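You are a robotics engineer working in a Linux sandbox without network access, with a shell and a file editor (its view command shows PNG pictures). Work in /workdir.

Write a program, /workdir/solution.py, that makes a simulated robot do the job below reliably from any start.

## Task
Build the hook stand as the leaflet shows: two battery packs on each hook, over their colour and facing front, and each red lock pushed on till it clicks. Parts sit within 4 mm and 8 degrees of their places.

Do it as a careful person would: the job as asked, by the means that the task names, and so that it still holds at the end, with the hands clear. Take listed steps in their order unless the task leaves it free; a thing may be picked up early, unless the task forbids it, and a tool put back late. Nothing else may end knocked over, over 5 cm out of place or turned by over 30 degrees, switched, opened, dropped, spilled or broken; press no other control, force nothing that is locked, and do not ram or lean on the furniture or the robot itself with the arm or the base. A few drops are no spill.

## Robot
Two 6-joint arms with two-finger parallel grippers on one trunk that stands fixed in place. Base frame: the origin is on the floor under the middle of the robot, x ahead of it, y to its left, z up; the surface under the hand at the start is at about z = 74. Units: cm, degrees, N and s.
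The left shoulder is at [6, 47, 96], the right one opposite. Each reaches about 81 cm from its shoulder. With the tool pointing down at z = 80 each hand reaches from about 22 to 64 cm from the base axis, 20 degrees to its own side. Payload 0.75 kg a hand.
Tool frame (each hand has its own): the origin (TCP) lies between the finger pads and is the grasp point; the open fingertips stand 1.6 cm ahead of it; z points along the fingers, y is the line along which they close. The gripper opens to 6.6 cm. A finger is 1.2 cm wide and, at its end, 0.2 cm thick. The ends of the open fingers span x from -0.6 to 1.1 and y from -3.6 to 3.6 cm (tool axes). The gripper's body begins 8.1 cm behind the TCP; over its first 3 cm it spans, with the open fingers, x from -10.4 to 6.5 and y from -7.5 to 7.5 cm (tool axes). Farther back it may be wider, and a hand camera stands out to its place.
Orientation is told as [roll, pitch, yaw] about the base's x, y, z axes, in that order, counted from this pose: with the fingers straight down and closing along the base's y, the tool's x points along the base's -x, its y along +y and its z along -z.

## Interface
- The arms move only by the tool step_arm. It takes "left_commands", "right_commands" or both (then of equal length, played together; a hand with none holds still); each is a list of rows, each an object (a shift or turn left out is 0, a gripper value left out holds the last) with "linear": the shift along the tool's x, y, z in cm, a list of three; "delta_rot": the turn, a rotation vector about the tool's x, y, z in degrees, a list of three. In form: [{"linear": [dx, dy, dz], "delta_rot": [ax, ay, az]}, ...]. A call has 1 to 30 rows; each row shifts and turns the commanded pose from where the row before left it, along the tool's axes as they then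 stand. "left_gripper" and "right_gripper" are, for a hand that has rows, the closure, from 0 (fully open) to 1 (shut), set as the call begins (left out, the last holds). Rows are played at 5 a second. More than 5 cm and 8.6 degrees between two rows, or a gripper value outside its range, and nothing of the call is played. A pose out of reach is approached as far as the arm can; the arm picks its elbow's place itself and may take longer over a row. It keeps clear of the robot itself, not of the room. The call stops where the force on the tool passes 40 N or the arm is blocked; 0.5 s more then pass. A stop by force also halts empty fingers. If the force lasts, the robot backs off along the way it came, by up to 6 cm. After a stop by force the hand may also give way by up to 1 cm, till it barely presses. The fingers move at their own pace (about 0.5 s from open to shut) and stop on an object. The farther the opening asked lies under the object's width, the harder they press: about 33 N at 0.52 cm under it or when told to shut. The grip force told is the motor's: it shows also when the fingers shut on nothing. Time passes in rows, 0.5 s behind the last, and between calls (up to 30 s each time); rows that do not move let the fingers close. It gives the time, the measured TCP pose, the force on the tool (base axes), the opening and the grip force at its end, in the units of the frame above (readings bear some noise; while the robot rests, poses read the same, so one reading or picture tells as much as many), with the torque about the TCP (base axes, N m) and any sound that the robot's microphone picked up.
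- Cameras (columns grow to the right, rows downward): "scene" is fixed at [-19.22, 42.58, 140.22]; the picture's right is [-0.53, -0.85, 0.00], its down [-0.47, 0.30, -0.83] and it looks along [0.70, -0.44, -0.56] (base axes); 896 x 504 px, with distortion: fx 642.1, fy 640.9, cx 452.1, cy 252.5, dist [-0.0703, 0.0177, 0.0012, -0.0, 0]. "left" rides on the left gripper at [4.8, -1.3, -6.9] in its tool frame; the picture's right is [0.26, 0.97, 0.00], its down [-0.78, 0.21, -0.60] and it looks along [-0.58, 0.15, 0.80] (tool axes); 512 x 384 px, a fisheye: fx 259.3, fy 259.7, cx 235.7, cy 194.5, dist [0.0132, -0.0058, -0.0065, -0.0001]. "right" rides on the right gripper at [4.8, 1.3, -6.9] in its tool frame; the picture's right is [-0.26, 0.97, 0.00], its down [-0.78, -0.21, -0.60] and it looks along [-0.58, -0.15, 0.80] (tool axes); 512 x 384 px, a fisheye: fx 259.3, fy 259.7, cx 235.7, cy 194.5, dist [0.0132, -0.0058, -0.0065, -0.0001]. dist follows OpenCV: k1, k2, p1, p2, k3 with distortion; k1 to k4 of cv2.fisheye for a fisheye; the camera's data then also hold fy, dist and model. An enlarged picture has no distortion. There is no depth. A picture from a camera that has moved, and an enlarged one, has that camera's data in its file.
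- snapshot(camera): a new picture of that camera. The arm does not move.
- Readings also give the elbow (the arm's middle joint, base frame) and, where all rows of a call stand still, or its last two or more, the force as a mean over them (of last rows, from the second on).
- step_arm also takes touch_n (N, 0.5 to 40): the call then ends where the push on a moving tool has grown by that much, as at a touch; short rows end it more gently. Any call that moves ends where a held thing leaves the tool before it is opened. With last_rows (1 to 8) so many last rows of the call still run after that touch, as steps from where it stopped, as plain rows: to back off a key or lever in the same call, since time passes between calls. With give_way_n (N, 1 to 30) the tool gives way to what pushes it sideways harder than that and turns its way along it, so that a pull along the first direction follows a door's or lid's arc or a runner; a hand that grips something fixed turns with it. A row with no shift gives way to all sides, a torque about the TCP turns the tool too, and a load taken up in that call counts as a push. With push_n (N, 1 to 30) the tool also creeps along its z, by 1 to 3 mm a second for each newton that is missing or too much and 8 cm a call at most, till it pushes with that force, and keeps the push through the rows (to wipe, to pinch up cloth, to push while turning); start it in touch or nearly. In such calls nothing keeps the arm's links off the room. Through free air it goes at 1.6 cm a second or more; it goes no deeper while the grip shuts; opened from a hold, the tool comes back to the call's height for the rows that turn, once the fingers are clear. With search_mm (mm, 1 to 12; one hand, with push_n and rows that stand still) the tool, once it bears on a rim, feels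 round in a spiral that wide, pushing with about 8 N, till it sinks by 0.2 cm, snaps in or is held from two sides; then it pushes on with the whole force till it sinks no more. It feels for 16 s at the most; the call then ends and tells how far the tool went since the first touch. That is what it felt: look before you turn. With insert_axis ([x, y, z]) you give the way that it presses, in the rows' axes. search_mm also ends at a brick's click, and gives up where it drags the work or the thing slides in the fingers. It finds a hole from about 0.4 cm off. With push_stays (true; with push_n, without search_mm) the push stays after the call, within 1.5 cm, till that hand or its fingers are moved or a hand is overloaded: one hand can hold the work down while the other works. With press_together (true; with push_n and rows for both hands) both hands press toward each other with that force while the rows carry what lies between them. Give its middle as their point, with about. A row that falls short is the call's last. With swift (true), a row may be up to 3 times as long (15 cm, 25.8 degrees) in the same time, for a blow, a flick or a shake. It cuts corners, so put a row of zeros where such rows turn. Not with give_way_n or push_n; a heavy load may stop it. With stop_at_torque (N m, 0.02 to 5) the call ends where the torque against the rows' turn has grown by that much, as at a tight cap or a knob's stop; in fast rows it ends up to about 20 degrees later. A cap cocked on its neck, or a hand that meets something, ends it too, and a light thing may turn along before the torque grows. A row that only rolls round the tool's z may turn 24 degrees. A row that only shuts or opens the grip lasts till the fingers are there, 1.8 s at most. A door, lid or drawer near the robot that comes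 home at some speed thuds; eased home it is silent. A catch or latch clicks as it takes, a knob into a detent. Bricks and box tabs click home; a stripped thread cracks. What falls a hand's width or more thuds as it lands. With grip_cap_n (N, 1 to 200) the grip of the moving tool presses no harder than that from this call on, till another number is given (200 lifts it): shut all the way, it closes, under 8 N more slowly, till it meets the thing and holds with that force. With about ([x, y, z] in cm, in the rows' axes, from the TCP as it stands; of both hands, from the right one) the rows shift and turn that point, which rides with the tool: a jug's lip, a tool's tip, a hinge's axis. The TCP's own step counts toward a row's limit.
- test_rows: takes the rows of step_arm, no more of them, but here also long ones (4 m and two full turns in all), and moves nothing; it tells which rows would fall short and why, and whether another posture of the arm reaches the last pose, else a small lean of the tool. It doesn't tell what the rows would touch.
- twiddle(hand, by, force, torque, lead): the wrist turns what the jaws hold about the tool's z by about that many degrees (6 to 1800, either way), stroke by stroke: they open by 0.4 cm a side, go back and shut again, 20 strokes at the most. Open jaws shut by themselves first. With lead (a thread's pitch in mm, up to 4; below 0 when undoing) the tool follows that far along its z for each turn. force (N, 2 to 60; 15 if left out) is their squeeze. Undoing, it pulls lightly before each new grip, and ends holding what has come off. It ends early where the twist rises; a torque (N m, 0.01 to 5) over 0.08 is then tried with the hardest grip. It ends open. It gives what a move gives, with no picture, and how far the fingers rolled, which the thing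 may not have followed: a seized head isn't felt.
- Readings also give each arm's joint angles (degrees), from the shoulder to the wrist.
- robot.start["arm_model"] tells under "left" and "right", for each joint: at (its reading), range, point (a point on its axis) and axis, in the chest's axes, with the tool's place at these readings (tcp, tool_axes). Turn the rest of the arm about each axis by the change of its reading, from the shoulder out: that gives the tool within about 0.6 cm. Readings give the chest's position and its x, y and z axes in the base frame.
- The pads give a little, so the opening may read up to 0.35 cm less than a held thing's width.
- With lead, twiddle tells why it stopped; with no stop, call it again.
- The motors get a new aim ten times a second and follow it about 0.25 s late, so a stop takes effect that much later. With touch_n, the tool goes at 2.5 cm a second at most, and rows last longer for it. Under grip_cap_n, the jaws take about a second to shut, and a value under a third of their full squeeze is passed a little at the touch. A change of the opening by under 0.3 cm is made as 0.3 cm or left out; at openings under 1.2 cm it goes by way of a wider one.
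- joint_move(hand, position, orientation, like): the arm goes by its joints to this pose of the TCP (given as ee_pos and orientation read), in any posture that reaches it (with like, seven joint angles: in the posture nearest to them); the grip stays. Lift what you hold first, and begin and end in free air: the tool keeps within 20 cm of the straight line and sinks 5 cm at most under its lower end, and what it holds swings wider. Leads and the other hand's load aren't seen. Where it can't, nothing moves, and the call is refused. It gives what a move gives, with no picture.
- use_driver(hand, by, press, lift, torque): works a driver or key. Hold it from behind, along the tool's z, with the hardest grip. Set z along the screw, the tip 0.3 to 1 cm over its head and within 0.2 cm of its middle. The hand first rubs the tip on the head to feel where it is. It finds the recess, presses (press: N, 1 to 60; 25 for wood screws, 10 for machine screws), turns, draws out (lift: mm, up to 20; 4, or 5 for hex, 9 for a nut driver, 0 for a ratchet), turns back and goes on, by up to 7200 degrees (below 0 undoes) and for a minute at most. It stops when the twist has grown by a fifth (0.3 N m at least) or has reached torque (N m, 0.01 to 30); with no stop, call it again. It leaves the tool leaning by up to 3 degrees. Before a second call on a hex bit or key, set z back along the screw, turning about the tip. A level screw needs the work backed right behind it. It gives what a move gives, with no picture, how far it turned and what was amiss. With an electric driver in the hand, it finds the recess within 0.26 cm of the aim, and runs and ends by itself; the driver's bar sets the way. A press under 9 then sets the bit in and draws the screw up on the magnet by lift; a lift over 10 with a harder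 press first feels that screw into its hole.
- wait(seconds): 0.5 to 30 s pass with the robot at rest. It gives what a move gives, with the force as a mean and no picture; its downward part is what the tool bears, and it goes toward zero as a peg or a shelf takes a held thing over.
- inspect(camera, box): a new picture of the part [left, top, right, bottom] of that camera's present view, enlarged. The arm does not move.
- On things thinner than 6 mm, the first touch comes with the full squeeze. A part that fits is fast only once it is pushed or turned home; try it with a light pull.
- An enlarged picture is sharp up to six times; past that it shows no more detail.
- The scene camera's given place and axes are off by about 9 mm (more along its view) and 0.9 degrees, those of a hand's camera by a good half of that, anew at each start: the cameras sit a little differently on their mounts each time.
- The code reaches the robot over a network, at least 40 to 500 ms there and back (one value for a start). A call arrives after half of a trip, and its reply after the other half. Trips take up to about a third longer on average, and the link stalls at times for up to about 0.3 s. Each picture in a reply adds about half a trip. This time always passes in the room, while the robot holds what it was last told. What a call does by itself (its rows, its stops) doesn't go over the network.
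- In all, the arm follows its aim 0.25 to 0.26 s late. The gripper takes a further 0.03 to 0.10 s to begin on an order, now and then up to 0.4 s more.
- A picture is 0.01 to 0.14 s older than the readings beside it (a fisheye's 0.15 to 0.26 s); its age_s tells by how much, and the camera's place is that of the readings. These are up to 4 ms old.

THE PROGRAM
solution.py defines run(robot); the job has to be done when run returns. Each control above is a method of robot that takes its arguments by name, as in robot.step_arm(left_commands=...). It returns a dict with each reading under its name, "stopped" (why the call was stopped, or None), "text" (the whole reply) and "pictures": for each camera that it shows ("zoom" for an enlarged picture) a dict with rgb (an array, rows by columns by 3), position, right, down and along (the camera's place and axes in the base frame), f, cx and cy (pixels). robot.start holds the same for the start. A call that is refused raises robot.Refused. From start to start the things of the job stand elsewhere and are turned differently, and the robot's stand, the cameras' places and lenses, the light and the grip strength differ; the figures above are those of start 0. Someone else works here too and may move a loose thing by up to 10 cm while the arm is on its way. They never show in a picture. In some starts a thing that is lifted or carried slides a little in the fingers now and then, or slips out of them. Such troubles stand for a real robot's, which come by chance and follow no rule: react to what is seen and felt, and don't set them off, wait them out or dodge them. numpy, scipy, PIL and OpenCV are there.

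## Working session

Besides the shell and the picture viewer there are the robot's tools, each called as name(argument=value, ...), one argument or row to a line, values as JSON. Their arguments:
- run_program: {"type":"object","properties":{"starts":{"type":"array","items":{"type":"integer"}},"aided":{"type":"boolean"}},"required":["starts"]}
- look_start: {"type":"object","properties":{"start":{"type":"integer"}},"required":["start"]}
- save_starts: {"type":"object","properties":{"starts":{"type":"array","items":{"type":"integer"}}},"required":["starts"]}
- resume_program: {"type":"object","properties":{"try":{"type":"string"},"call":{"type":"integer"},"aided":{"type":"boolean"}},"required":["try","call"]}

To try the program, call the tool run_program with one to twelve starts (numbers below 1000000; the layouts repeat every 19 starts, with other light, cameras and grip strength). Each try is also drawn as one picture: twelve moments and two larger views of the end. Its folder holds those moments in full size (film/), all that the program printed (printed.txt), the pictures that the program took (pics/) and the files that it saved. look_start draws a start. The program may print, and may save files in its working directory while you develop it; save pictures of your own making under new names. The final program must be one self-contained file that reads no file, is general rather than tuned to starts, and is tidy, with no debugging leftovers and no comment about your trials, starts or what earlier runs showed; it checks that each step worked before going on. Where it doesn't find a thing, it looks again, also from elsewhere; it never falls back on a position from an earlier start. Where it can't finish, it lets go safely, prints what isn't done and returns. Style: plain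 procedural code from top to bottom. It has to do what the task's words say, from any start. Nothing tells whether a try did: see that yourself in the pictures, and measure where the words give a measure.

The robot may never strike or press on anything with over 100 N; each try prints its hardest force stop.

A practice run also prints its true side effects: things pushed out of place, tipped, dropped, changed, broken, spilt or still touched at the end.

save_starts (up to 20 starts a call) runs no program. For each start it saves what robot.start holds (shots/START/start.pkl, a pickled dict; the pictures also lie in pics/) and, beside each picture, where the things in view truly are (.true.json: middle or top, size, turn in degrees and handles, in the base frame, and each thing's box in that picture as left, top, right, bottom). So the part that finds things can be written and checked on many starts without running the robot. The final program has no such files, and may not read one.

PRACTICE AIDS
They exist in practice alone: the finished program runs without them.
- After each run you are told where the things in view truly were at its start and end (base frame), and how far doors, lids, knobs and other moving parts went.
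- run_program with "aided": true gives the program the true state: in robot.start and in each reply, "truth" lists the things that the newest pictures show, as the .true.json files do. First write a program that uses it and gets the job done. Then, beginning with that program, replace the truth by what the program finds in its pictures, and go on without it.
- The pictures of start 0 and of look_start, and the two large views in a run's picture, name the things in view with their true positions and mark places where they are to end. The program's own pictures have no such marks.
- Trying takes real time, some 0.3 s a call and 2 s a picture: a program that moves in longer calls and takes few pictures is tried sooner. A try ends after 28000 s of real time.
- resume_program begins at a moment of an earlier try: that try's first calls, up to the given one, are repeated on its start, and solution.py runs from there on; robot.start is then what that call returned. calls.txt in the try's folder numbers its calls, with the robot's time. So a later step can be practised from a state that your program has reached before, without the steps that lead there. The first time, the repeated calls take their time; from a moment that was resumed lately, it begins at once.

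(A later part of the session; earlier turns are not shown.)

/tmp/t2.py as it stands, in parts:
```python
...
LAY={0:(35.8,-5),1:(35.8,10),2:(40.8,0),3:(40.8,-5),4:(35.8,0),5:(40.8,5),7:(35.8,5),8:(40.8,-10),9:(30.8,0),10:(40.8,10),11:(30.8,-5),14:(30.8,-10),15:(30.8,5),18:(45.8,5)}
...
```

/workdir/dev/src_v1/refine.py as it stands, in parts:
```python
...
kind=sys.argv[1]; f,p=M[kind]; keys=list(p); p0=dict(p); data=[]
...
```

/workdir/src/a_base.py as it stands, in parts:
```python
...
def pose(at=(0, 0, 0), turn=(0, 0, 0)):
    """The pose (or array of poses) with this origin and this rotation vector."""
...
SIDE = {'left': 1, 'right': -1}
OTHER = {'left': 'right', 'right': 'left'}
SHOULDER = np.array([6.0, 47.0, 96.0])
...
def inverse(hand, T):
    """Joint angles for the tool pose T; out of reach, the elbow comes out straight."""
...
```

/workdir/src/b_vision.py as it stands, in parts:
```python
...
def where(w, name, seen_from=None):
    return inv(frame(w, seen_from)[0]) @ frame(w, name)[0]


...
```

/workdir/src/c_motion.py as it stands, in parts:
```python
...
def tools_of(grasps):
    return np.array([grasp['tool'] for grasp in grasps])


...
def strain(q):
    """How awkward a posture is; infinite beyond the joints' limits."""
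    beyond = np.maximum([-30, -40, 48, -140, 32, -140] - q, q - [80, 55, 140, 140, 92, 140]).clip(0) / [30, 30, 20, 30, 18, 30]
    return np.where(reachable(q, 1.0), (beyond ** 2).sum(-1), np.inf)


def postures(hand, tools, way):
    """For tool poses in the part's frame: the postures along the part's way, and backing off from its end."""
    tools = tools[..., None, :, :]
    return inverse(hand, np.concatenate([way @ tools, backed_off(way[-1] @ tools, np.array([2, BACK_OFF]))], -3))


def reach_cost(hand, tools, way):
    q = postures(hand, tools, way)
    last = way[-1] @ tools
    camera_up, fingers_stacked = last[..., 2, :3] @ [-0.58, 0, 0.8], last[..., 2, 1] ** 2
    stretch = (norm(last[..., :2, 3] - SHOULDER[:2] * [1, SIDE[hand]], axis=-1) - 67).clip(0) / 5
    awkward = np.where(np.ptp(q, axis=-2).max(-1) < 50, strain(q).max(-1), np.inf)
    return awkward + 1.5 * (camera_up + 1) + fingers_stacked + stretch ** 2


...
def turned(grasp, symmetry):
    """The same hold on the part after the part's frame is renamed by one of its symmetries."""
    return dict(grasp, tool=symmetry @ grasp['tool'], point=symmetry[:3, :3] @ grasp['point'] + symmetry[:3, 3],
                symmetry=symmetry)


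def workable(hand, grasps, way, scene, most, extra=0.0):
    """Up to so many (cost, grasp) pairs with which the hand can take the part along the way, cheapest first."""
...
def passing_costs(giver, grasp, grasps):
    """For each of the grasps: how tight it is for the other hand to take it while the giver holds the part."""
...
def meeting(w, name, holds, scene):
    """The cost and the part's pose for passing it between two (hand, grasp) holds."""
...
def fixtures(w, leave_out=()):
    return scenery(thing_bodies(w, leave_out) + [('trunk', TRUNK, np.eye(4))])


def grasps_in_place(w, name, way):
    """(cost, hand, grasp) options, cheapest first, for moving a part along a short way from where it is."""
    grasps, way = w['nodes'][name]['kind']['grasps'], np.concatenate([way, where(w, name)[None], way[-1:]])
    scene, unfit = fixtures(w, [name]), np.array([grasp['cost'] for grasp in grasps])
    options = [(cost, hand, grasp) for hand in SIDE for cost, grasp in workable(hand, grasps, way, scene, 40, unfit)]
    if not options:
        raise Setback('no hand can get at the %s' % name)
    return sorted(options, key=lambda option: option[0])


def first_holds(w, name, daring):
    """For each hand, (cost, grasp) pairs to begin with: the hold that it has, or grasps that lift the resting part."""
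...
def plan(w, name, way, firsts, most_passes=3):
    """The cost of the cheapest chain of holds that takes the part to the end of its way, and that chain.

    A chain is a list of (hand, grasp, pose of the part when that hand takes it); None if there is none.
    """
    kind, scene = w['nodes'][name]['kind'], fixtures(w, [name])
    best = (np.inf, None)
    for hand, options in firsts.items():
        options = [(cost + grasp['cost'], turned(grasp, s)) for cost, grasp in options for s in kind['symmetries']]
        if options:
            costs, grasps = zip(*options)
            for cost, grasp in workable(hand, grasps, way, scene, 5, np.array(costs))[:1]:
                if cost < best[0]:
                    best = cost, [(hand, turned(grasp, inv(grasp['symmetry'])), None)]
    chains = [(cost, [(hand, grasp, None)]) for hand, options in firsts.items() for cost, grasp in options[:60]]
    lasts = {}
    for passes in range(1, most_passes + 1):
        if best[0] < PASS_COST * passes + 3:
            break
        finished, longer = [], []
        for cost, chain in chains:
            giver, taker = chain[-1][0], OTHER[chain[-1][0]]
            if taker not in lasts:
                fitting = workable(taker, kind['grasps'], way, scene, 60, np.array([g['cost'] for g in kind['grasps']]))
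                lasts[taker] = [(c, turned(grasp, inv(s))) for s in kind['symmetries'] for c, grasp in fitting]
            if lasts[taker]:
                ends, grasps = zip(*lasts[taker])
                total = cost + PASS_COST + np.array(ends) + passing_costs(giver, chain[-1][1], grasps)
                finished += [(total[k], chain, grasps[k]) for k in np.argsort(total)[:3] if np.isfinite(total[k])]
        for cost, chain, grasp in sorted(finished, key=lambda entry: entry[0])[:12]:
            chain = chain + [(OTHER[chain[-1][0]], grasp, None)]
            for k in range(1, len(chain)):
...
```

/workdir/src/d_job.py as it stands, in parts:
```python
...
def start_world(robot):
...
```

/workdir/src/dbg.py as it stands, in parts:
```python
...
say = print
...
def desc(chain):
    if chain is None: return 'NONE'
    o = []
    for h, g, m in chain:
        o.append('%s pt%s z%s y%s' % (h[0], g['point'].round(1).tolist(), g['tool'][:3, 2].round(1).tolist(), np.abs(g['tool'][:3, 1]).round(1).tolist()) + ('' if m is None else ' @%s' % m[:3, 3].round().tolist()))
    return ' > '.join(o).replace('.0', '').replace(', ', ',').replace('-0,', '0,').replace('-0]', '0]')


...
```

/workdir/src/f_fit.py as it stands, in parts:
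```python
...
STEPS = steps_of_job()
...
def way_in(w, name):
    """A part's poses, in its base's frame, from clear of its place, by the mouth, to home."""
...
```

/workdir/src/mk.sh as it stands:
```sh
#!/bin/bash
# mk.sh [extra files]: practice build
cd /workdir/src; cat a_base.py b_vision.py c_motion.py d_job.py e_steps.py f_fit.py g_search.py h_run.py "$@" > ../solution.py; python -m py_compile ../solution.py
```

```bash
cd /workdir/src; cat g_search.py; cat /tmp/t2.py
```

```text
# ---------------------------------------------------------------- searching for a thing

PATCHES = box((-20, 1), np.arange(-44, 45, 22), 0)
GROUNDS = [MATERIALS.index(material) for material in ('table', 'board', 'dark')]


def compare_with_ground(picture, camera, scene, material):
    """Two maps of a picture: the depth of the known things, and each pixel's strangeness.

    That is 1 where the pixel shows this material instead of the ground, -1 where it shows the ground, else about 0.
    """
    height, width = picture['image'].shape[:2]
    grid = box(np.linspace(3, height - 4, height // 7), np.linspace(3, width - 4, width // 7))[:, ::-1]
    depth, hit = cast(scene, camera[:3, 3], np.c_[(grid - picture['centre']) / picture['f'], np.ones(len(grid))] @ camera[:3, :3].T)

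    def all_over(cells):
        cells = cv2.erode(cells.reshape(height // 7, -1).astype(np.uint8), np.ones((2, 2)))
        return cv2.resize(cells.astype(np.float32), (width, height)) > 0.9

    expected = np.where(hit < 0, VAGUE, scene['material'][hit])
    colour, strange = tint(cv2.GaussianBlur(picture['image'], (0, 0), 1.0)), np.zeros((height, width), np.float32)
    unsure = all_over(np.isin(expected, [VAGUE, *GROUNDS]) & np.isin(scene['owner'][hit], ('kit', 'stand')))
    least = np.ones((height, width), np.float32)
    for ground in GROUNDS:
        bare = all_over(expected == ground)
        if bare.sum() > 1500:
            some = colour[bare][::5]
            off = norm(some - TINTS[ground], axis=1)
            usual = np.median(some[off <= np.percentile(off, 70)], axis=0)
            change = colour - usual
            change[..., 2] *= np.where(change[..., 2] < 0, 0.3, 1)
            scatter = 0.02 + np.minimum(np.median(np.abs(change[bare][::5]), axis=0), 0.03)
            differs = ((norm(change / scatter, axis=2) - 2) / 2.5).clip(0, 1)
            agrees = (0.7 + unit(change) @ unit((TINTS[material] - TINTS[ground]) * [1, 1, 0.5])).clip(0, 1)
            value = differs * (1 + agrees) - 1
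            strange[bare], least, unsure = value[bare], np.minimum(least, value), unsure & ~bare
    strange[unsure] = 0.5 * least[unsure]
    depth = cv2.resize(np.minimum(depth, 500).reshape(height // 7, -1).astype(np.float32), (width, height))
    return {'depth': depth, 'strange': strange}


def search_views(w, name, points, unlike=()):
    """Views of these points from the scene camera and from a hand: (picture, camera's pose, known bodies) each."""
    eyes = ['scene']
    for hand in sorted(SIDE, key=lambda hand: -SIDE[hand] * points[:, 1].mean()):
        if not held_by(w, hand) and len(eyes) == 1:
            if not held_by(w, OTHER[hand]):
                rest(w, OTHER[hand])
            overview = w['nodes'][name]['parent'] not in SIDE
            eyes += [hand] * aim_camera(w, hand, points, unlike, overview=overview)
    eyes += [hand for hand in SIDE if held_by(w, hand) == name]
    pictures = [take_picture(w, eye, points) for eye in eyes]
    observe(w, pictures)
    bodies, material = all_bodies(w), w['nodes'][name]['shape']['material'][0]
    cameras = [where(w, picture['camera']) for picture in pictures]
    return [(dict(picture, **compare_with_ground(picture, camera, scenery(bodies), material)), camera, bodies)
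            for picture, camera in zip(pictures, cameras)]


def shaken(poses, middle, angle, shift, random):
    """The poses, each turned and shifted at random about a point of the thing."""
    size = random.uniform(0.2, 1.5, (len(poses), 1)) * random.normal(size=(len(poses), 6))
    return poses @ pose(middle) @ untwist(size * np.r_[np.broadcast_to(angle, 3), shift, shift, shift]) @ pose(-middle)


def lying_poses(shape, last, view, random, count=6000):
    """Poses in which a shape lies on the board, about as it last was or on any side, and covers a strange pixel."""
    picture, camera, _ = view
    rests, areas = resting_turns(shape)
    tumbled = spin('z', random.uniform(0, 360, count)) @ rests[random.choice(len(rests), count, p=areas ** 0.5 / (areas ** 0.5).sum())]
    upright = pose((0, 0, -carry(last, shape['points'])[:, 2].min())) @ last
    turns = np.concatenate([tumbled, spin('z', random.normal(0, 15, count // 3)) @ upright])
    anchors = carry(turns, random.choice(shape['points'], len(turns))[:, None])[:, 0]
    weight = picture['strange'].ravel().astype(float).clip(1e-6) ** 3
    at = np.unravel_index(random.choice(len(weight), len(turns), p=weight / weight.sum()), picture['strange'].shape)
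    rays = np.c_[(np.c_[at[1], at[0]] - picture['centre']) / picture['f'], np.ones(len(turns))] @ camera[:3, :3].T
    spots = camera[:3, 3] + rays * ((BOARD_TOP + anchors[:, 2] - camera[2, 3]) / np.minimum(rays[:, 2], -0.05))[:, None]
    return pose(spots - anchors) @ turns


def inner_points(shape, random, count=80):
    """Points spread through the parts of a shape that have its own colour."""
    low, high = shape['corners'].min(1), shape['corners'].max(1)
    areas = np.sort(high - low)[:, 1:].prod(1) * (shape['material'] != VAGUE)
    solid = random.choice(len(areas), 2 * count, p=areas / areas.sum())
    points = random.uniform(low[solid], high[solid])
    return points[(np.einsum('npk,nk->np', shape['planes'][solid, :, :3], points) + shape['planes'][solid, :, 3]).max(1) < 0][:count]


def strangeness_at(view, image, points):
    """A map's values at sets of points (base frame); zero at those that are hidden or outside the picture."""
    picture, camera, _ = view
    points = carry(inv(camera), points)
    at = project(picture, points)
    seen = ((at > 0) & (at < image.shape[::-1])).all(2) & (points[..., 2] < pixels(picture['depth'], at) + 1.5)
    return pixels(image, at) * seen


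def guess_poses(w, name, views, last):
    """Scores and poses, best first, in which the thing would explain the strange pixels of the views."""
    shape, random = w['nodes'][name]['shape'], np.random.default_rng(0)
    points, middle = inner_points(shape, random), shape['points'].mean(0)
    radius, area_form = norm(points - middle, axis=1).max(), inv(np.cov(points.T))
    area_form /= np.linalg.eigvalsh(area_form).max()      # gives the square of the share of its area that is seen
    maps = []
    for picture, camera, _ in views:
        small = cv2.resize(picture['strange'].clip(0), None, fx=0.125, fy=0.125, interpolation=cv2.INTER_AREA)
        around = cv2.GaussianBlur(small, (0, 0), 0.125 * min(radius, 5) * picture['f'] / norm((last - camera)[:3, 3]))
        lonely = (1 - 1.3 * cv2.resize(around, picture['strange'].shape[::-1])).clip(0)
        maps.append(cv2.GaussianBlur(picture['strange'] * np.where(picture['strange'] > 0, lonely, 0.6).astype(np.float32), (0, 0), 1.5))
    poses = [last[None], shaken(np.tile(last, (1500, 1, 1)), middle, 25, 1.5, random)]
    if w['nodes'][name]['parent'] not in SIDE:
        poses += [lying_poses(shape, last, view, random) for view in views]
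    poses = np.concatenate(poses)
    arms = np.sqrt(np.var(points, axis=0).sum() - np.var(points, axis=0))
    for step in (1.0, 1.0, 0.8, 0.6, 0.5, 0.4, 0.3, 0.2, 0.1):
        score = np.zeros(len(poses))
        for view, image in zip(views, maps):
            covered = np.concatenate([strangeness_at(view, image, carry(some, points)).mean(1) for some in np.array_split(poses, 4)])
            sight = unit((inv(poses) @ view[1])[:, :3, 3])
            score += covered * (((sight @ area_form) * sight).sum(1) + 0.05) ** 0.35
        centres = carry(poses, middle[None])[:, 0]
        score -= 0.5 * (BOARD_TOP - 0.9 - carry(poses, points)[..., 2].min(1)).clip(0)
        order = np.argsort(-score)
        niche = np.round(np.c_[centres / 3, poses[:, :3, :2].reshape(-1, 6) / 0.7])[order]
        best = order[np.sort(np.unique(niche, axis=0, return_index=True)[1])][:150]
        score, kept = score[best], poses[best]
        angles = step * np.minimum(np.degrees(0.5 / arms), 20)
        poses = np.concatenate([kept, shaken(np.repeat(kept, 20, 0), middle, angles, step * 0.6, random)])
    return score, kept


def plausibility(w, name, T):
    """Near 1 if a loose thing at this pose rests on something; less if it floats, sinks in or stands on its head."""
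    node = w['nodes'][name]
    if node['parent'] in SIDE:
        return 1
    gap = clearance(fixtures(w), carry(T, node['shape']['points'])[None])[0]
    return (0.5 + 0.5 / (1 + (gap / 0.4) ** 2)) * (0.3 if name == 'crossbar' and T[2, 2] < -0.7 else 1)


def fit_anew(w, name, views, starts):
    """Fits the thing to the views from each starting pose; returns the best merit, support and pose."""
    shape, best = w['nodes'][name]['shape'], (0, 0, None)
    spread, inner = np.var(shape['points'], axis=0), inner_points(shape, np.random.default_rng(0), 300)
    turns = np.minimum(np.degrees(0.4 / np.sqrt(spread.sum() - spread)), 10)
    slack = covariance({'T': np.eye(4)}, np.r_[turns, 0.4, 0.4, 0.4], shape['points'].mean(0))
    prior = np.kron(np.ones((len(views), len(views))) + 0.02 * np.eye(len(views)), slack)
    for T in starts:
        result = fit([(picture, camera, [(name, shape, T)], bodies) for picture, camera, bodies in views], prior, search=2.0)
        if result:
            T = T @ untwist(result['twist'].mean(0))
            values = np.hstack([strangeness_at(view, view[0]['strange'], carry(T, inner)[None]) for view in views])
            evidence = values.sum() / (np.abs(values).sum() + 10)
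            merit = (result['support'] - 0.5) * result['points'] ** 0.5 * (1 + evidence) / 2 * plausibility(w, name, T)
            if merit > best[0] and evidence > -0.1:
                best = merit, result['support'], T, evidence
    return best


def shows_barcode(name, T, views):
    """Whether the pack at this pose has the white band of its back on the side that is taken for its front."""
    votes = 0
    for picture, camera, bodies in views:
        facing = unit((T - camera)[:3, 3]) @ T[:3, 0]
        band, card = (carry(T, box(-0.125 * np.sign(facing), y, z)) for y, z in
                      ((np.linspace(-2, 2, 25), np.linspace(1.9, 2.5, 5)), ((-2.4, -2, -1.6, 1.6, 2, 2.4), (3.7, 4, 4.3))))
        at = [project(picture, carry(inv(camera), points))[None] for points in (band, card)]
        colours = [tint(pixels(picture['image'], some))[0, :, :2] @ TINTS[MATERIALS.index(name.split()[0]), :2] for some in at]
        in_view = ((at[0] > 0) & (at[0] < picture['image'].shape[1::-1])).all() and share_seen(scenery(bodies), camera[:3, 3], band) > 0.8
        votes += in_view * facing * abs(facing) * np.clip(0.35 - colours[0].mean() / max(np.median(colours[1]), 0.05), -0.3, 0.3)
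    return votes > 0


def identify(w, name, views, last):
    """The thing's pose in the views, or None if nothing there has its outline."""
    shape = w['nodes'][name]['shape']
    middle = (shape['points'].min(0) + shape['points'].max(0)) / 2
    flips = pose(middle) @ np.concatenate([spin('x', (0, 90, 180, 270)), spin('y', (180,)), spin('z', (90, 180))]) @ pose(-middle)
    found = fit_anew(w, name, views, [last, *guess_poses(w, name, views, last)[1][:10]])
    if found[1] < 0.5:
        return None
    merit, support, T, strange = max(found, fit_anew(w, name, views, found[2] @ flips), key=lambda entry: entry[0])
    print('   identify', name, '%.1f %.2f' % found[:2], '%.1f %.2f ev %.2f' % (merit, support, strange), twist(inv(where(w, 'kit')) @ T))
    if support < 0.72:
        return None
    if 'pack' in name and shows_barcode(name, T, views):
        return T @ spin('z', 180)
    if 'lock' in name and T[:3, 0] @ last[:3, 0] < 0:
        return T @ spin('z', 180)
    return T


def holder_of(w, name):
    """What a thing that has been found rests on: its base if it is on the peg or in the seat there, else the kit."""
    if name not in STEPS or is_lost(w, STEPS[name][0]):
        return 'kit'
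    base, kind = STEPS[name][0], kind_of(w, name)
    x, y, z = carry(inv(PEG) @ where(w, name, base), np.array(MOUNTING[kind][0], float))[0]
    on_base = PEG_TIP - 0.1 < x < 0 and np.hypot(y, z) < 0.9 if kind in ('pack', 'lock') else distance_from_home(w, name) < 0.5
    return base if on_base else 'kit'


def search(w, name):
    """Finds a thing anew, patch by patch outward from where it last was, and on a second round from other sides."""
    node = w['nodes'][name]
    node['lost'], last, held = True, where(w, name), node['parent'] in SIDE
    corners = box(span(13), span(13), (0, 4))
    places = carry(where(w, 'kit'), PATCHES)
    places = [last[:3, 3] * [1, 1, 0] + [0, 0, BOARD_TOP], *places[np.argsort(norm(places - last[:3, 3], axis=1))]]
    patches = [points_of(w, name)] if held else [np.vstack([corners + places[0], points_of(w, name)])] + [corners + p for p in places[1:]]
    seen_from = [[] for _ in patches]
    for k in list(range(len(patches))) * 2:
        views = search_views(w, name, patches[k], seen_from[k])
        seen_from[k].append(unit(patches[k].mean(0) - views[-1][1][:3, 3]))
        score, poses = guess_poses(w, name, views, last)
        candidates = [last] if k == 0 and fit_anew(w, name, views, [last])[1] > 0.65 else []
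        for T in poses[score > 0.22]:
            if len(candidates) < 2 and all(norm((T - other)[:3, 3]) > 10 for other in candidates):
                candidates.append(T)
        print('   patch', k, len(views), '%.2f' % score[0], twist(inv(where(w, 'kit')) @ poses[0]), len(candidates), stamp())
        for T in candidates:
            around = carry(T, node['shape']['points'])
            closer = search_views(w, name, np.vstack([around + 2, around - 2]), seen_from[k][-1:])
            T = identify(w, name, closer + views[1:], T if norm((T - last)[:3, 3]) > 3 else last)
            if T is not None:
                parent = node['parent'] if held else 'kit'
                put(w, name, parent, inv(where(w, parent)) @ T, (2, 2, 2, 0.15, 0.15, 0.15))
                node['lost'] = False
                measure(w, [view[0] for view in closer], [name])
                attach(w, name, parent if held else holder_of(w, name))
                return
    raise Setback('the %s is nowhere to be seen' % name)
import sys; sys.path.insert(0,'/workdir/src')
from view import *
from view import _plan
LAY={0:(35.8,-5),1:(35.8,10),2:(40.8,0),3:(40.8,-5),4:(35.8,0),5:(40.8,5),7:(35.8,5),8:(40.8,-10),9:(30.8,0),10:(40.8,10),11:(30.8,-5),14:(30.8,-10),15:(30.8,5),18:(45.8,5)}
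BAR={1:(35.8,4.4,0),3:(38.7,-15.8,3),4:(31.7,-14.9,7),6:(31.7,-12.1,-9),7:(33.3,-.2,-4),10:(37.6,2.3,5),18:(41.6,-3.5,-7),9:(61.3,-9.4,1)}
def both(w,name,way):
    r=_plan(w,name,way,first_holds(w,name,False))
    if r[0]>12:
        d=_plan(w,name,way,first_holds(w,name,True))
        if d[0]<r[0]: return d[0],d[1],'DARING(%.1f) risk %.1f'%(r[0],d[1][0][1]['risk'])
    return (*r,'')
if __name__=='__main__':
  for L in map(int,sys.argv[2:]):
    w=start_world(Fake); x0,y0=LAY[L]; w['nodes']['kit']['T']=pose((x0+20,y0,74.8)); say('layout',L,LAY[L])
    if L in BAR: bx,by,a=BAR[L]; w['nodes']['crossbar']['T']=inv(where(w,'kit'))@pose((bx,by,74.0 if L==9 else 74.8),(0,0,a))
    for name,(base,goal) in STEPS.items():
        if any(k in name for k in sys.argv[1].split(',')):
            t=time.time(); way=where(w,base)@way_in(w,name)
            cost,chain,note=both(w,name,way)
            if cost>float(os.environ.get('M',0)): say('  %-14s %.1fs cost %.1f %s %s'%(name,time.time()-t,cost,note,desc(chain)))
        w['nodes'][name].update(parent=base,T=goal)
        if 'click' in sys.argv[1] and 'lock' in name:
            try: plan_click(w,name)
            except Setback as e: say(e)
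```

```bash
cd /workdir/src; python - <<'E'
import re
s=open('c_motion.py').read()
s=s.replace('''    q = postures(hand, tools, way)
    last = way[-1] @ tools
    camera_up, fingers_stacked = last[..., 2, :3] @ [-0.58, 0, 0.8], last[..., 2, 1] ** 2
    stretch = (norm(last[..., :2, 3] - SHOULDER[:2] * [1, SIDE[hand]], axis=-1) - 67).clip(0) / 5
    awkward = np.where(np.ptp(q, axis=-2).max(-1) < 50, strain(q).max(-1), np.inf)
    return awkward + 1.5 * (camera_up + 1) + fingers_stacked + stretch ** 2
''','''    q, camera_up = postures(hand, tools, way), (way[-1] @ tools)[..., 2, :3] @ [-0.58, 0, 0.8]
    return np.where(np.ptp(q, axis=-2).max(-1) < 50, strain(q).max(-1), np.inf) + 1.5 * (camera_up + 1)


def fitting_cost(hand, grasps, way):
    """How unfit each grasp is for the fine work at the end of the way: more so far out, or with one finger below."""
    last = way[-1] @ tools_of(grasps)
    stretch = (norm(last[:, :2, 3] - SHOULDER[:2] * [1, SIDE[hand]], axis=1) - 67).clip(0) / 6
    return np.array([grasp['cost'] for grasp in grasps]) + 0.6 * last[:, 2, 1] ** 2 + stretch ** 2
''')
s=s.replace('''    scene, unfit = fixtures(w, [name]), np.array([grasp['cost'] for grasp in grasps])
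    options = [(cost, hand, grasp) for hand in SIDE for cost, grasp in workable(hand, grasps, way, scene, 40, unfit)]
''','''    scene = fixtures(w, [name])
    options = [(cost, hand, grasp) for hand in SIDE
               for cost, grasp in workable(hand, grasps, way, scene, 40, fitting_cost(hand, grasps, way))]
''')
s=s.replace('''        options = [(cost + grasp['cost'], turned(grasp, s)) for cost, grasp in options for s in kind['symmetries']]
''','''        options = [(cost, turned(grasp, s)) for cost, grasp in options for s in kind['symmetries']]
''')
s=s.replace('''workable(hand, grasps, way, scene, 5, np.array(costs))[:1]''','''workable(hand, grasps, way, scene, 5, costs + fitting_cost(hand, grasps, way))[:1]''')
s=s.replace('''way, scene, 60, np.array([g['cost'] for g in kind['grasps']]))''','''way, scene, 60, fitting_cost(taker, kind['grasps'], way))''')
open('c_motion.py','w').write(s)
E
./mk.sh dbg.py; cat view.py | head -20; grep -n "def desc" -A12 dbg.py; (M=7 OMP_NUM_THREADS=1 python /tmp/t2.py bar,hook,pack,lock 9 8 18 3 1 14 15 > /tmp/o1.txt 2>&1 &  M=7 OMP_NUM_THREADS=1 python /tmp/t2.py bar,hook,pack,lock 0 2 4 5 7 10 11 > /tmp/o2.txt 2>&1; wait); cat /tmp/o1.txt /tmp/o2.txt
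```

```text
"""view.py run pic... : overlays of the model (before the fit: cyan, after: magenta)"""
import sys; sys.path.insert(0,'/workdir/dev')
from lg import sheet
for f in ('a_base','b_vision','c_motion','d_job','e_steps','f_fit','g_search','h_run','dbg'): exec(open('/workdir/src/%s.py'%f).read())
observe,measure,take_picture=_observe,measure,_take_picture
class Fake:
    start=pickle.load(open('/workdir/shots/0/start.pkl','rb'))
_W=[]
def load(run,n):
    if not _W: _W.append(start_world(Fake))
    w=_W[0]; pic,state,calls,truth=pickle.load(open('/workdir/runs/%s/st/%03d.pkl'%(run,n),'rb')); restore(w,state)
    pic['rgb']=cv2.imdecode(pic['jpg'],1); pic['image']=cv2.GaussianBlur(pic['rgb'].astype(np.float32)/255,(0,0),.8); pic['truth']=truth; pic['calls']=calls
    return w,pic
def overlay(w,pic,im,col,z=1):
    B=thing_bodies(w)+arm_bodies(w,'left')+arm_bodies(w,'right'); sc=scenery(B); cam=where(w,pic['camera'])
    for b in thing_bodies(w):
        o=outline(pic,cam,sc,b,7/z)
        if o:
            for p in np.round((project(pic,o[0])+.5)*z-.5).astype(int): cv2.circle(im,tuple(map(int,p)),1,col,-1)
def picture_of(run,n,mode='fit',z=1):
134:def desc(chain):
135-    if chain is None: return 'NONE'
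136-    o = []
137-    for h, g, m in chain:
138-        o.append('%s pt%s z%s y%s' % (h[0], g['point'].round(1).tolist(), g['tool'][:3, 2].round(1).tolist(), np.abs(g['tool'][:3, 1]).round(1).tolist()) + ('' if m is None else ' @%s' % m[:3, 3].round().tolist()))
139-    return ' > '.join(o).replace('.0', '').replace(', ', ',').replace('-0,', '0,').replace('-0]', '0]')
140-
141-
142-def plan(w, name, *a, **k):
143-    r = _plan(w, name, *a, **k); print('plan', name, '%.1f' % r[0], desc(r[1]), 'width %.2f%s' % (w['nodes'][r[1][0][0]]['width'], ' DARING %.1f' % r[1][0][1]['risk'] if 'risk' in r[1][0][1] else '') if r[1] else '', stamp()); return r
144-
145-
146-KN = {'bar': 'notched crossbar', 'hook': 'display hook', 'pack': 'battery pack', 'lock': 'stop lock'}
layout 9 (30.8, 0)
layout 8 (40.8, -10)
  orange pack 2  0.4s cost 7.0  l pt[0,1.8,2.8] z[0,-0.7,-0.7] y[1,0,0] > r pt[0,0,-1.7] z[1,0,-0.3] y[0,1,0] @[44,1,85]
  green pack 2   2.5s cost 8.1 DARING(inf) risk 1.2 l pt[0,1.8,2.8] z[0,-0.7,-0.7] y[1,0,0] > r pt[0,0,-1.7] z[1,0,-0.3] y[0,1,0] @[44,1,85]
layout 18 (45.8, 5)
  crossbar       0.5s cost 7.7  r pt[0,-7.4,1.4] z[0,0.5,-0.9] y[1,0,0] > l pt[0,0,1.6] z[1,-0.3,0] y[0,0,1] @[51,-4,84]
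  hook 1         0.8s cost 10.0  r pt[-7.4,0,-1.4] z[0.6,0.6,-0.6] y[0,0.7,0.7] > l pt[-2.6,0,-1.5] z[0.4,-0.8,-0.3] y[0,0.4,0.9] @[54,6,84]
  hook 2         0.7s cost 8.3  r pt[-7.4,0,-1.4] z[0.6,0.6,-0.6] y[0,0.7,0.7]
  green pack 2   1.8s cost 8.4 DARING(inf) risk 1.5 l pt[0,1.8,2.8] z[0,-0.7,-0.7] y[1,0,0] > r pt[0,0,-1.7] z[1,0,-0.3] y[0,1,0] @[42,4,85]
  lock 1         6.6s cost 10.2  r pt[0,0,0] z[0,0,-1] y[1,0,0] > l pt[-0.1,0,0] z[0.6,0,0.8] y[0,1,0] @[42,-7,86]
layout 3 (40.8, -5)
  green pack 2   2.6s cost 8.1 DARING(inf) risk 1.2 l pt[0,1.8,2.8] z[0,-0.7,-0.7] y[1,0,0] > r pt[0,0,-1.7] z[1,0,-0.3] y[0,1,0] @[44,6,85]
layout 1 (35.8, 10)
  hook 1         0.9s cost 8.3  r pt[-7.4,0,-1.4] z[0.6,-0.6,-0.6] y[0,0.7,0.7] > l pt[-2.6,0,-1.5] z[0.2,0.4,-0.9] y[0,0.9,0.4] @[38,3,84]
  lock 1         9.0s cost 10.0  r pt[0,0,0] z[0,0,-1] y[1,0,0] > l pt[-0.1,0,0] z[-0.2,0,1] y[0,1,0] @[32,-2,86]
layout 14 (30.8, -10)
  orange pack 1  0.2s cost 7.7  l pt[0,0,0] z[0.7,0,-0.7] y[0,1,0]
layout 15 (30.8, 5)
layout 0 (35.8, -5)
layout 2 (40.8, 0)
  crossbar       0.7s cost 7.5  r pt[0,-7.4,1.4] z[0,0.5,-0.9] y[1,0,0] > l pt[0,0,1.6] z[1,-0.3,0] y[0,0,1] @[35,3,84]
  hook 1         0.3s cost 7.4  r pt[-7.4,0,-1.4] z[0.6,0.6,-0.6] y[0,0.7,0.7]
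  green pack 2   0.4s cost 7.1  l pt[0,1.8,2.8] z[0,-0.7,-0.7] y[1,0,0] > r pt[0,0,-1.7] z[1,0,-0.3] y[0,1,0] @[44,11,85]
layout 4 (35.8, 0)
layout 5 (40.8, 5)
  hook 1         9.4s cost 12.5  r pt[-7.4,0,-1.4] z[0.7,0.3,-0.6] y[0,0.9,0.4] > l pt[-2.6,0,-1.5] z[0.2,-0.7,-0.7] y[0,0.7,0.7] @[42,5,85]
  lock 1         5.6s cost 9.0  r pt[-0.1,0,0] z[0.7,0,-0.7] y[0,1,0]
layout 7 (35.8, 5)
  hook 1         0.9s cost 8.3  r pt[-7.4,0,-1.4] z[0.6,0.6,-0.6] y[0,0.7,0.7]
layout 10 (40.8, 10)
  hook 1         10.3s cost 12.3  r pt[-7.4,0,-1.4] z[0.7,0.3,-0.6] y[0,0.9,0.4] > l pt[-2.6,0,-1.5] z[0.2,-0.7,-0.7] y[0,0.7,0.7] @[42,-2,85]
  hook 2         10.3s cost 17.3  r pt[-7.4,0,-1.4] z[0.2,0,-1] y[0,1,0] > l pt[-4.2,0,-1.5] z[-0.4,0.6,0.6] y[0,0.7,0.7] @[33,-1,90] > r pt[-7.4,0,-1.4] z[0.9,0.5,-0.2] y[0,0.4,0.9] @[33,15,85]
  green pack 2   0.4s cost 7.0  l pt[0,-1.8,2.8] z[0,-0.5,-0.9] y[1,0,0] > r pt[0,0,0] z[1,0,-0.3] y[0,1,0] @[37,-3,84]
  lock 1         7.8s cost 10.0  r pt[0,0,0] z[0,0,-1] y[1,0,0] > l pt[-0.1,0,0] z[-0.2,0,1] y[0,1,0] @[37,-2,86]
layout 11 (30.8, -5)
```

```bash
cd /workdir/src; cat > /tmp/t15.py <<'E'
import sys; sys.path.insert(0,'/tmp')
from t2 import *
L=int(sys.argv[1]); target=sys.argv[2]
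w=start_world(Fake); x0,y0=LAY[L]; w['nodes']['kit']['T']=pose((x0+20,y0,74.8))
for name,(base,goal) in STEPS.items():
    if name==target:
        way=where(w,base)@way_in(w,name); kind=w['nodes'][name]['kind']; scene=fixtures(w,[name])
        f=first_holds(w,name,False)
        for h in SIDE:
            say('first',h,len(f[h]))
            for c,g in f[h][:8]: say('   %.1f'%c,desc([(h,g,None)]))
            l=workable(h,kind['grasps'],way,scene,60,fitting_cost(h,kind['grasps'],way))
            say('last',h,len(l))
            for c,g in l[:14]: say('   %.1f'%c,'fit %.1f'%fitting_cost(h,[g],way)[0],desc([(h,g,None)]), inverse(h,way[-1]@g['tool']).round())
        break
    w['nodes'][name].update(parent=base,T=goal)
E
python /tmp/t15.py 10 "hook 2"
```

```text
first left 0
last left 60
   0.0 fit -0.0 l pt[-2.6,0,-1.5] z[0.6,0,-0.8] y[0,1,0] [  40.   37.   71.  -31.   47. -123.]
   0.0 fit -0.0 l pt[-2.6,0,-1.5] z[0.4,0,-0.9] y[0,1,0] [  38.   43.   57.  -16.   62. -137.]
   0.1 fit -0.0 l pt[-2.6,0,-1.5] z[0.7,0,-0.7] y[0,1,0] [  43.   35.   81.  -54.   38. -101.]
   0.1 fit -0.0 l pt[-2.6,0,-1.5] z[0.9,0,-0.5] y[0,1,0] [ 45.  35.  88. -83.  38. -73.]
   0.2 fit 0.1 l pt[-2.6,0,-1.5] z[0.6,0.3,-0.7] y[0,0.9,0.4] [  45.   48.   53.  -42.   70. -130.]
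   0.2 fit 0.1 l pt[-2.6,0,-1.5] z[0.7,0.3,-0.6] y[0,0.9,0.4] [  47.   43.   68.  -57.   58. -116.]
   0.3 fit -0.0 l pt[-2.6,0,-1.5] z[1,0,-0.3] y[0,1,0] [  46.   38.   92. -106.   46.  -50.]
   0.3 fit 0.1 l pt[-2.6,0,-1.5] z[0.4,-0.3,-0.8] y[0,0.9,0.4] [  31.   34.   75.    8.   39. -149.]
   0.3 fit 0.1 l pt[-2.6,0,-1.5] z[0.9,0.2,-0.5] y[0,0.9,0.4] [ 48.  41.  79. -77.  52. -97.]
   0.5 fit 0.1 l pt[-2.6,0,-1.5] z[0.6,-0.3,-0.7] y[0,0.9,0.4] [  34.   31.   85.  -11.   23. -129.]
   0.5 fit 0.1 l pt[-2.6,0,-1.5] z[0.9,-0.2,-0.5] y[0,0.9,0.4] [  41.   32.   96. -106.   26.  -33.]
   0.5 fit 0.1 l pt[-2.6,0,-1.5] z[1,0.1,-0.3] y[0,0.9,0.4] [ 48.  41.  87. -98.  53. -77.]
   0.6 fit 0.1 l pt[-2.6,0,-1.5] z[0.2,-0.4,-0.9] y[0,0.9,0.4] [  28.   41.   60.   16.   58. -155.]
   0.7 fit 0.1 l pt[-2.6,0,-1.5] z[1,-0.1,-0.3] y[0,0.9,0.4] [  44.   36.   97. -119.   41.  -18.]
first right 121
   0.0 r pt[-2.6,0,-1.5] z[0.6,0,-0.8] y[0,1,0]
   0.0 r pt[-4.2,0,-1.5] z[0.6,0,-0.8] y[0,1,0]
   0.0 r pt[-5.8,0,-1.5] z[0.6,0,-0.8] y[0,1,0]
   0.0 r pt[-7.4,0,-1.4] z[0.6,0,-0.8] y[0,1,0]
   0.0 r pt[-7.4,0,-1.4] z[0.4,0,-0.9] y[0,1,0]
   0.0 r pt[-4.2,0,-1.5] z[0.4,0,-0.9] y[0,1,0]
   0.0 r pt[-5.8,0,-1.5] z[0.4,0,-0.9] y[0,1,0]
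   0.1 r pt[-2.6,0,-1.5] z[0.4,0,-0.9] y[0,1,0]
last right 13
   7.0 fit 5.6 r pt[-7.4,0,-1.4] z[0.9,0.5,-0.2] y[0,0.4,0.9] [ 61.  67.  39. -95.  32.  -7.]
   7.0 fit 5.2 r pt[-5.8,0,-1.5] z[0.7,0.7,0] y[0,0,1] [  55.   66.   49. -152.   27. -115.]
   7.0 fit 5.1 r pt[-5.8,0,-1.5] z[0.7,0.6,-0.3] y[0,0.4,0.9] [ 56.  63.  44. -96.  15.  -7.]
   7.0 fit 5.2 r pt[-5.8,0,-1.5] z[0.7,0.7,0] y[0,0,1] [  55.   66.   48. -150.   27.   63.]
   7.2 fit 5.6 r pt[-7.4,0,-1.4] z[0.4,0.9,0] y[0,0,1] [ 48.  64.  52. 143.  32. 123.]
   7.3 fit 5.6 r pt[-7.4,0,-1.4] z[0.7,0.6,-0.3] y[0,0.4,0.9] [  57.   60.   50. -104.   17.    2.]
   7.3 fit 5.4 r pt[-7.4,0,-1.4] z[0.7,0.5,-0.5] y[0,0.7,0.7] [ 59.  66.  29. -44.  34. -75.]
   7.4 fit 5.6 r pt[-7.4,0,-1.4] z[0.7,0.7,0] y[0,0,1] [  56.   64.   54. -152.   30. -115.]
   7.4 fit 5.7 r pt[-7.4,0,-1.4] z[0.7,0.7,0] y[0,0,1] [  56.   64.   53. -150.   30.   64.]
   8.0 fit 5.6 r pt[-7.4,0,-1.4] z[0.4,0.8,-0.3] y[0,0.4,0.9] [48. 60. 46. 71. 16.  4.]
   8.1 fit 5.4 r pt[-7.4,0,-1.4] z[0.7,0.5,-0.5] y[0,0.7,0.7] [ 58.  66.  29. -43.  34. 104.]
   8.7 fit 5.2 r pt[-5.8,0,-1.5] z[0.4,0.8,-0.3] y[0,0.4,0.9] [47. 64. 38. 61. 19. 14.]
   9.9 fit 5.7 r pt[-7.4,0,-1.4] z[0.4,0.9,0] y[0,0,1] [ 47.  65.  51. 142.  32. -56.]
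```

```bash
cd /workdir/src; cat > /tmp/t16.py <<'E'
import sys; sys.path.insert(0,'/tmp')
from t2 import *
L=int(sys.argv[1]); target=sys.argv[2]
w=start_world(Fake); x0,y0=LAY[L]; w['nodes']['kit']['T']=pose((x0+20,y0,74.8))
for name,(base,goal) in STEPS.items():
    if name==target:
        way=where(w,base)@way_in(w,name); kind=w['nodes'][name]['kind']; scene=fixtures(w,[name])
        f=first_holds(w,name,False)
        for n1,n2 in ((60,60),(150,60),(150,250)):
          t=time.time()
          fin=[]
          for h in SIDE:
            if not f[h]: continue
            l=workable(OTHER[h],kind['grasps'],way,scene,n2,fitting_cost(OTHER[h],kind['grasps'],way))
            ends,gs=zip(*l)
            for c,g in f[h][:n1]:
                tot=c+5+np.array(ends)+passing_costs(h,g,gs)
                fin+=[(tot[k],h,g,gs[k]) for k in np.argsort(tot)[:3] if np.isfinite(tot[k])]
          say(n1,n2,len(fin),time.time()-t)
          for c,h,g,g2 in sorted(fin,key=lambda e:e[0])[:16]:
            e,p=meeting(w,name,[(h,g),(OTHER[h],g2)],scene)
            say('   %.1f %.1f'%(c,e),desc([(h,g,None),(OTHER[h],g2,p)]))
        break
    w['nodes'][name].update(parent=base,T=goal)
E
python /tmp/t16.py 10 "hook 2"
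```

```text
60 60 0 0.4707369804382324
150 60 17 1.075052261352539
   10.9 0.9 r pt[-7.4,0,-1.4] z[0.6,0.6,-0.6] y[0,0.7,0.7] > l pt[-4.2,0,-1.5] z[0,-0.4,-0.9] y[0,0.9,0.4] @[42,-1,84]
   12.3 0.8 r pt[-7.4,0,-1.4] z[0.9,-0.2,-0.5] y[0,0.9,0.4] > l pt[-4.2,0,-1.5] z[0,-0.4,-0.9] y[0,0.9,0.4] @[39,1,81]
   12.3 0.9 r pt[-7.4,0,-1.4] z[0.6,0.6,-0.6] y[0,0.7,0.7] > l pt[-2.6,0,-1.5] z[0.2,-0.4,-0.9] y[0,0.9,0.4] @[41,12,85]
   12.8 0.9 r pt[-7.4,0,-1.4] z[0.6,0.6,-0.6] y[0,0.7,0.7] > l pt[-2.6,0,-1.5] z[0,-0.4,-0.9] y[0,0.9,0.4] @[41,12,85]
   12.9 0.8 r pt[-7.4,0,-1.4] z[0.9,0,-0.5] y[0,1,0] > l pt[-4.2,0,-1.5] z[0,-0.4,-0.9] y[0,0.9,0.4] @[39,1,81]
   13.1 0.7 r pt[-7.4,0,-1.4] z[0.6,0.6,-0.6] y[0,0.7,0.7] > l pt[-2.6,0,-1.5] z[0.2,-0.4,-0.9] y[0,0.9,0.4] @[40,0,83]
   13.6 0.8 r pt[-7.4,0,-1.4] z[0.9,0,-0.5] y[0,1,0] > l pt[-2.6,0,-1.5] z[0,-0.4,-0.9] y[0,0.9,0.4] @[39,1,82]
   13.7 0.8 r pt[-7.4,0,-1.4] z[0.6,0.6,-0.6] y[0,0.7,0.7] > l pt[-2.6,0,-1.5] z[0,-0.4,-0.9] y[0,0.9,0.4] @[40,0,83]
   13.8 0.8 r pt[-7.4,0,-1.4] z[0.6,0.6,-0.6] y[0,0.7,0.7] > l pt[-4.2,0,-1.5] z[0,-0.4,-0.9] y[0,0.9,0.4] @[41,1,82]
   14.5 0.8 r pt[-7.4,0,-1.4] z[0.9,-0.2,-0.5] y[0,0.9,0.4] > l pt[-2.6,0,-1.5] z[0,-0.4,-0.9] y[0,0.9,0.4] @[39,1,82]
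   15.6 0.8 r pt[-7.4,0,-1.4] z[0.4,0.6,-0.6] y[0,0.7,0.7] > l pt[-2.6,0,-1.5] z[0,-0.4,-0.9] y[0,0.9,0.4] @[40,0,83]
   15.7 0.9 r pt[-7.4,0,-1.4] z[0.4,0.6,-0.6] y[0,0.7,0.7] > l pt[-2.6,0,-1.5] z[0,-0.4,-0.9] y[0,0.9,0.4] @[42,9,87]
   16.0 0.8 r pt[-5.8,0,-1.5] z[0.9,-0.2,-0.5] y[0,0.9,0.4] > l pt[-2.6,0,-1.5] z[0,-0.4,-0.9] y[0,0.9,0.4] @[39,1,83]
   16.1 0.8 r pt[-5.8,0,-1.5] z[0.9,0.4,-0.4] y[0,0.7,0.7] > l pt[-2.6,0,-1.5] z[0,-0.4,-0.9] y[0,0.9,0.4] @[39,1,83]
   16.3 0.8 r pt[-5.8,0,-1.5] z[0.7,0.5,-0.5] y[0,0.7,0.7] > l pt[-2.6,0,-1.5] z[0,-0.4,-0.9] y[0,0.9,0.4] @[39,1,83]
   16.6 0.8 r pt[-5.8,0,-1.5] z[0.9,0,-0.5] y[0,1,0] > l pt[-2.6,0,-1.5] z[0,-0.4,-0.9] y[0,0.9,0.4] @[39,1,83]
150 250 70 6.678273439407349
   9.0 0.7 r pt[-4.2,0,-1.5] z[0,0.4,-0.9] y[0,0.9,0.4] > l pt[-7.4,0,-1.4] z[1,0,-0.3] y[0,1,0] @[44,-7,83]
   9.1 0.7 r pt[-4.2,0,-1.5] z[0,0.4,-0.9] y[0,0.9,0.4] > l pt[-7.4,0,-1.4] z[1,-0.1,-0.3] y[0,0.9,0.4] @[43,-2,84]
   9.3 0.7 r pt[-4.2,0,-1.5] z[0,0.4,-0.9] y[0,0.9,0.4] > l pt[-7.4,0,-1.4] z[1,0.1,-0.3] y[0,0.9,0.4] @[44,-8,84]
   9.6 1.0 r pt[-2.6,0,-1.5] z[0.2,0,-1] y[0,1,0] > l pt[-5.8,0,-1.5] z[1,0.2,0.2] y[0,0.7,0.7] @[47,-5,85]
   9.8 0.7 r pt[-2.6,0,-1.5] z[0.2,0,-1] y[0,1,0] > l pt[-5.8,0,-1.5] z[1,0.2,0.2] y[0,0.7,0.7] @[46,-4,83]
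   9.9 1.0 r pt[-2.6,0,-1.5] z[0.4,0,-0.9] y[0,1,0] > l pt[-7.4,0,-1.4] z[1,0.2,0.2] y[0,0.7,0.7] @[48,-5,85]
   9.9 1.0 r pt[-2.6,0,-1.5] z[0.2,0,-1] y[0,1,0] > l pt[-7.4,0,-1.4] z[1,0.2,0.2] y[0,0.7,0.7] @[48,-5,85]
   10.1 0.7 r pt[-4.2,0,-1.5] z[0.2,0,-1] y[0,1,0] > l pt[-7.4,0,-1.4] z[1,0.2,0.2] y[0,0.7,0.7] @[47,-4,82]
   10.2 1.0 r pt[-4.2,0,-1.5] z[0.2,0,-1] y[0,1,0] > l pt[-7.4,0,-1.4] z[1,0.2,0.2] y[0,0.7,0.7] @[48,-6,84]
   10.2 0.9 r pt[-4.2,0,-1.5] z[0,0.4,-0.9] y[0,0.9,0.4] > l pt[-7.4,0,-1.4] z[1,0,-0.3] y[0,1,0] @[34,-7,87]
   10.2 0.7 r pt[-2.6,0,-1.5] z[0.4,0,-0.9] y[0,1,0] > l pt[-7.4,0,-1.4] z[1,0.2,0.2] y[0,0.7,0.7] @[38,-4,81]
   10.3 0.7 r pt[-4.2,0,-1.5] z[0.2,0.4,-0.9] y[0,0.9,0.4] > l pt[-7.4,0,-1.4] z[1,0.2,0.2] y[0,0.7,0.7] @[40,-4,81]
   10.3 0.7 r pt[-2.6,0,-1.5] z[0.4,0,-0.9] y[0,1,0] > l pt[-5.8,0,-1.5] z[1,0.2,0.2] y[0,0.7,0.7] @[45,-4,82]
   10.3 0.7 r pt[-2.6,0,-1.5] z[0.2,0,-1] y[0,1,0] > l pt[-5.8,0,-1.5] z[1,0.3,0.1] y[0,0.4,0.9] @[42,-3,82]
   10.4 0.7 r pt[-2.6,0,-1.5] z[0.2,0.4,-0.9] y[0,0.9,0.4] > l pt[-5.8,0,-1.5] z[1,0.2,0.2] y[0,0.7,0.7] @[40,-4,83]
   10.4 0.7 r pt[-2.6,0,-1.5] z[0.2,0,-1] y[0,1,0] > l pt[-7.4,0,-1.4] z[1,0,-0.3] y[0,1,0] @[43,5,83]
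```

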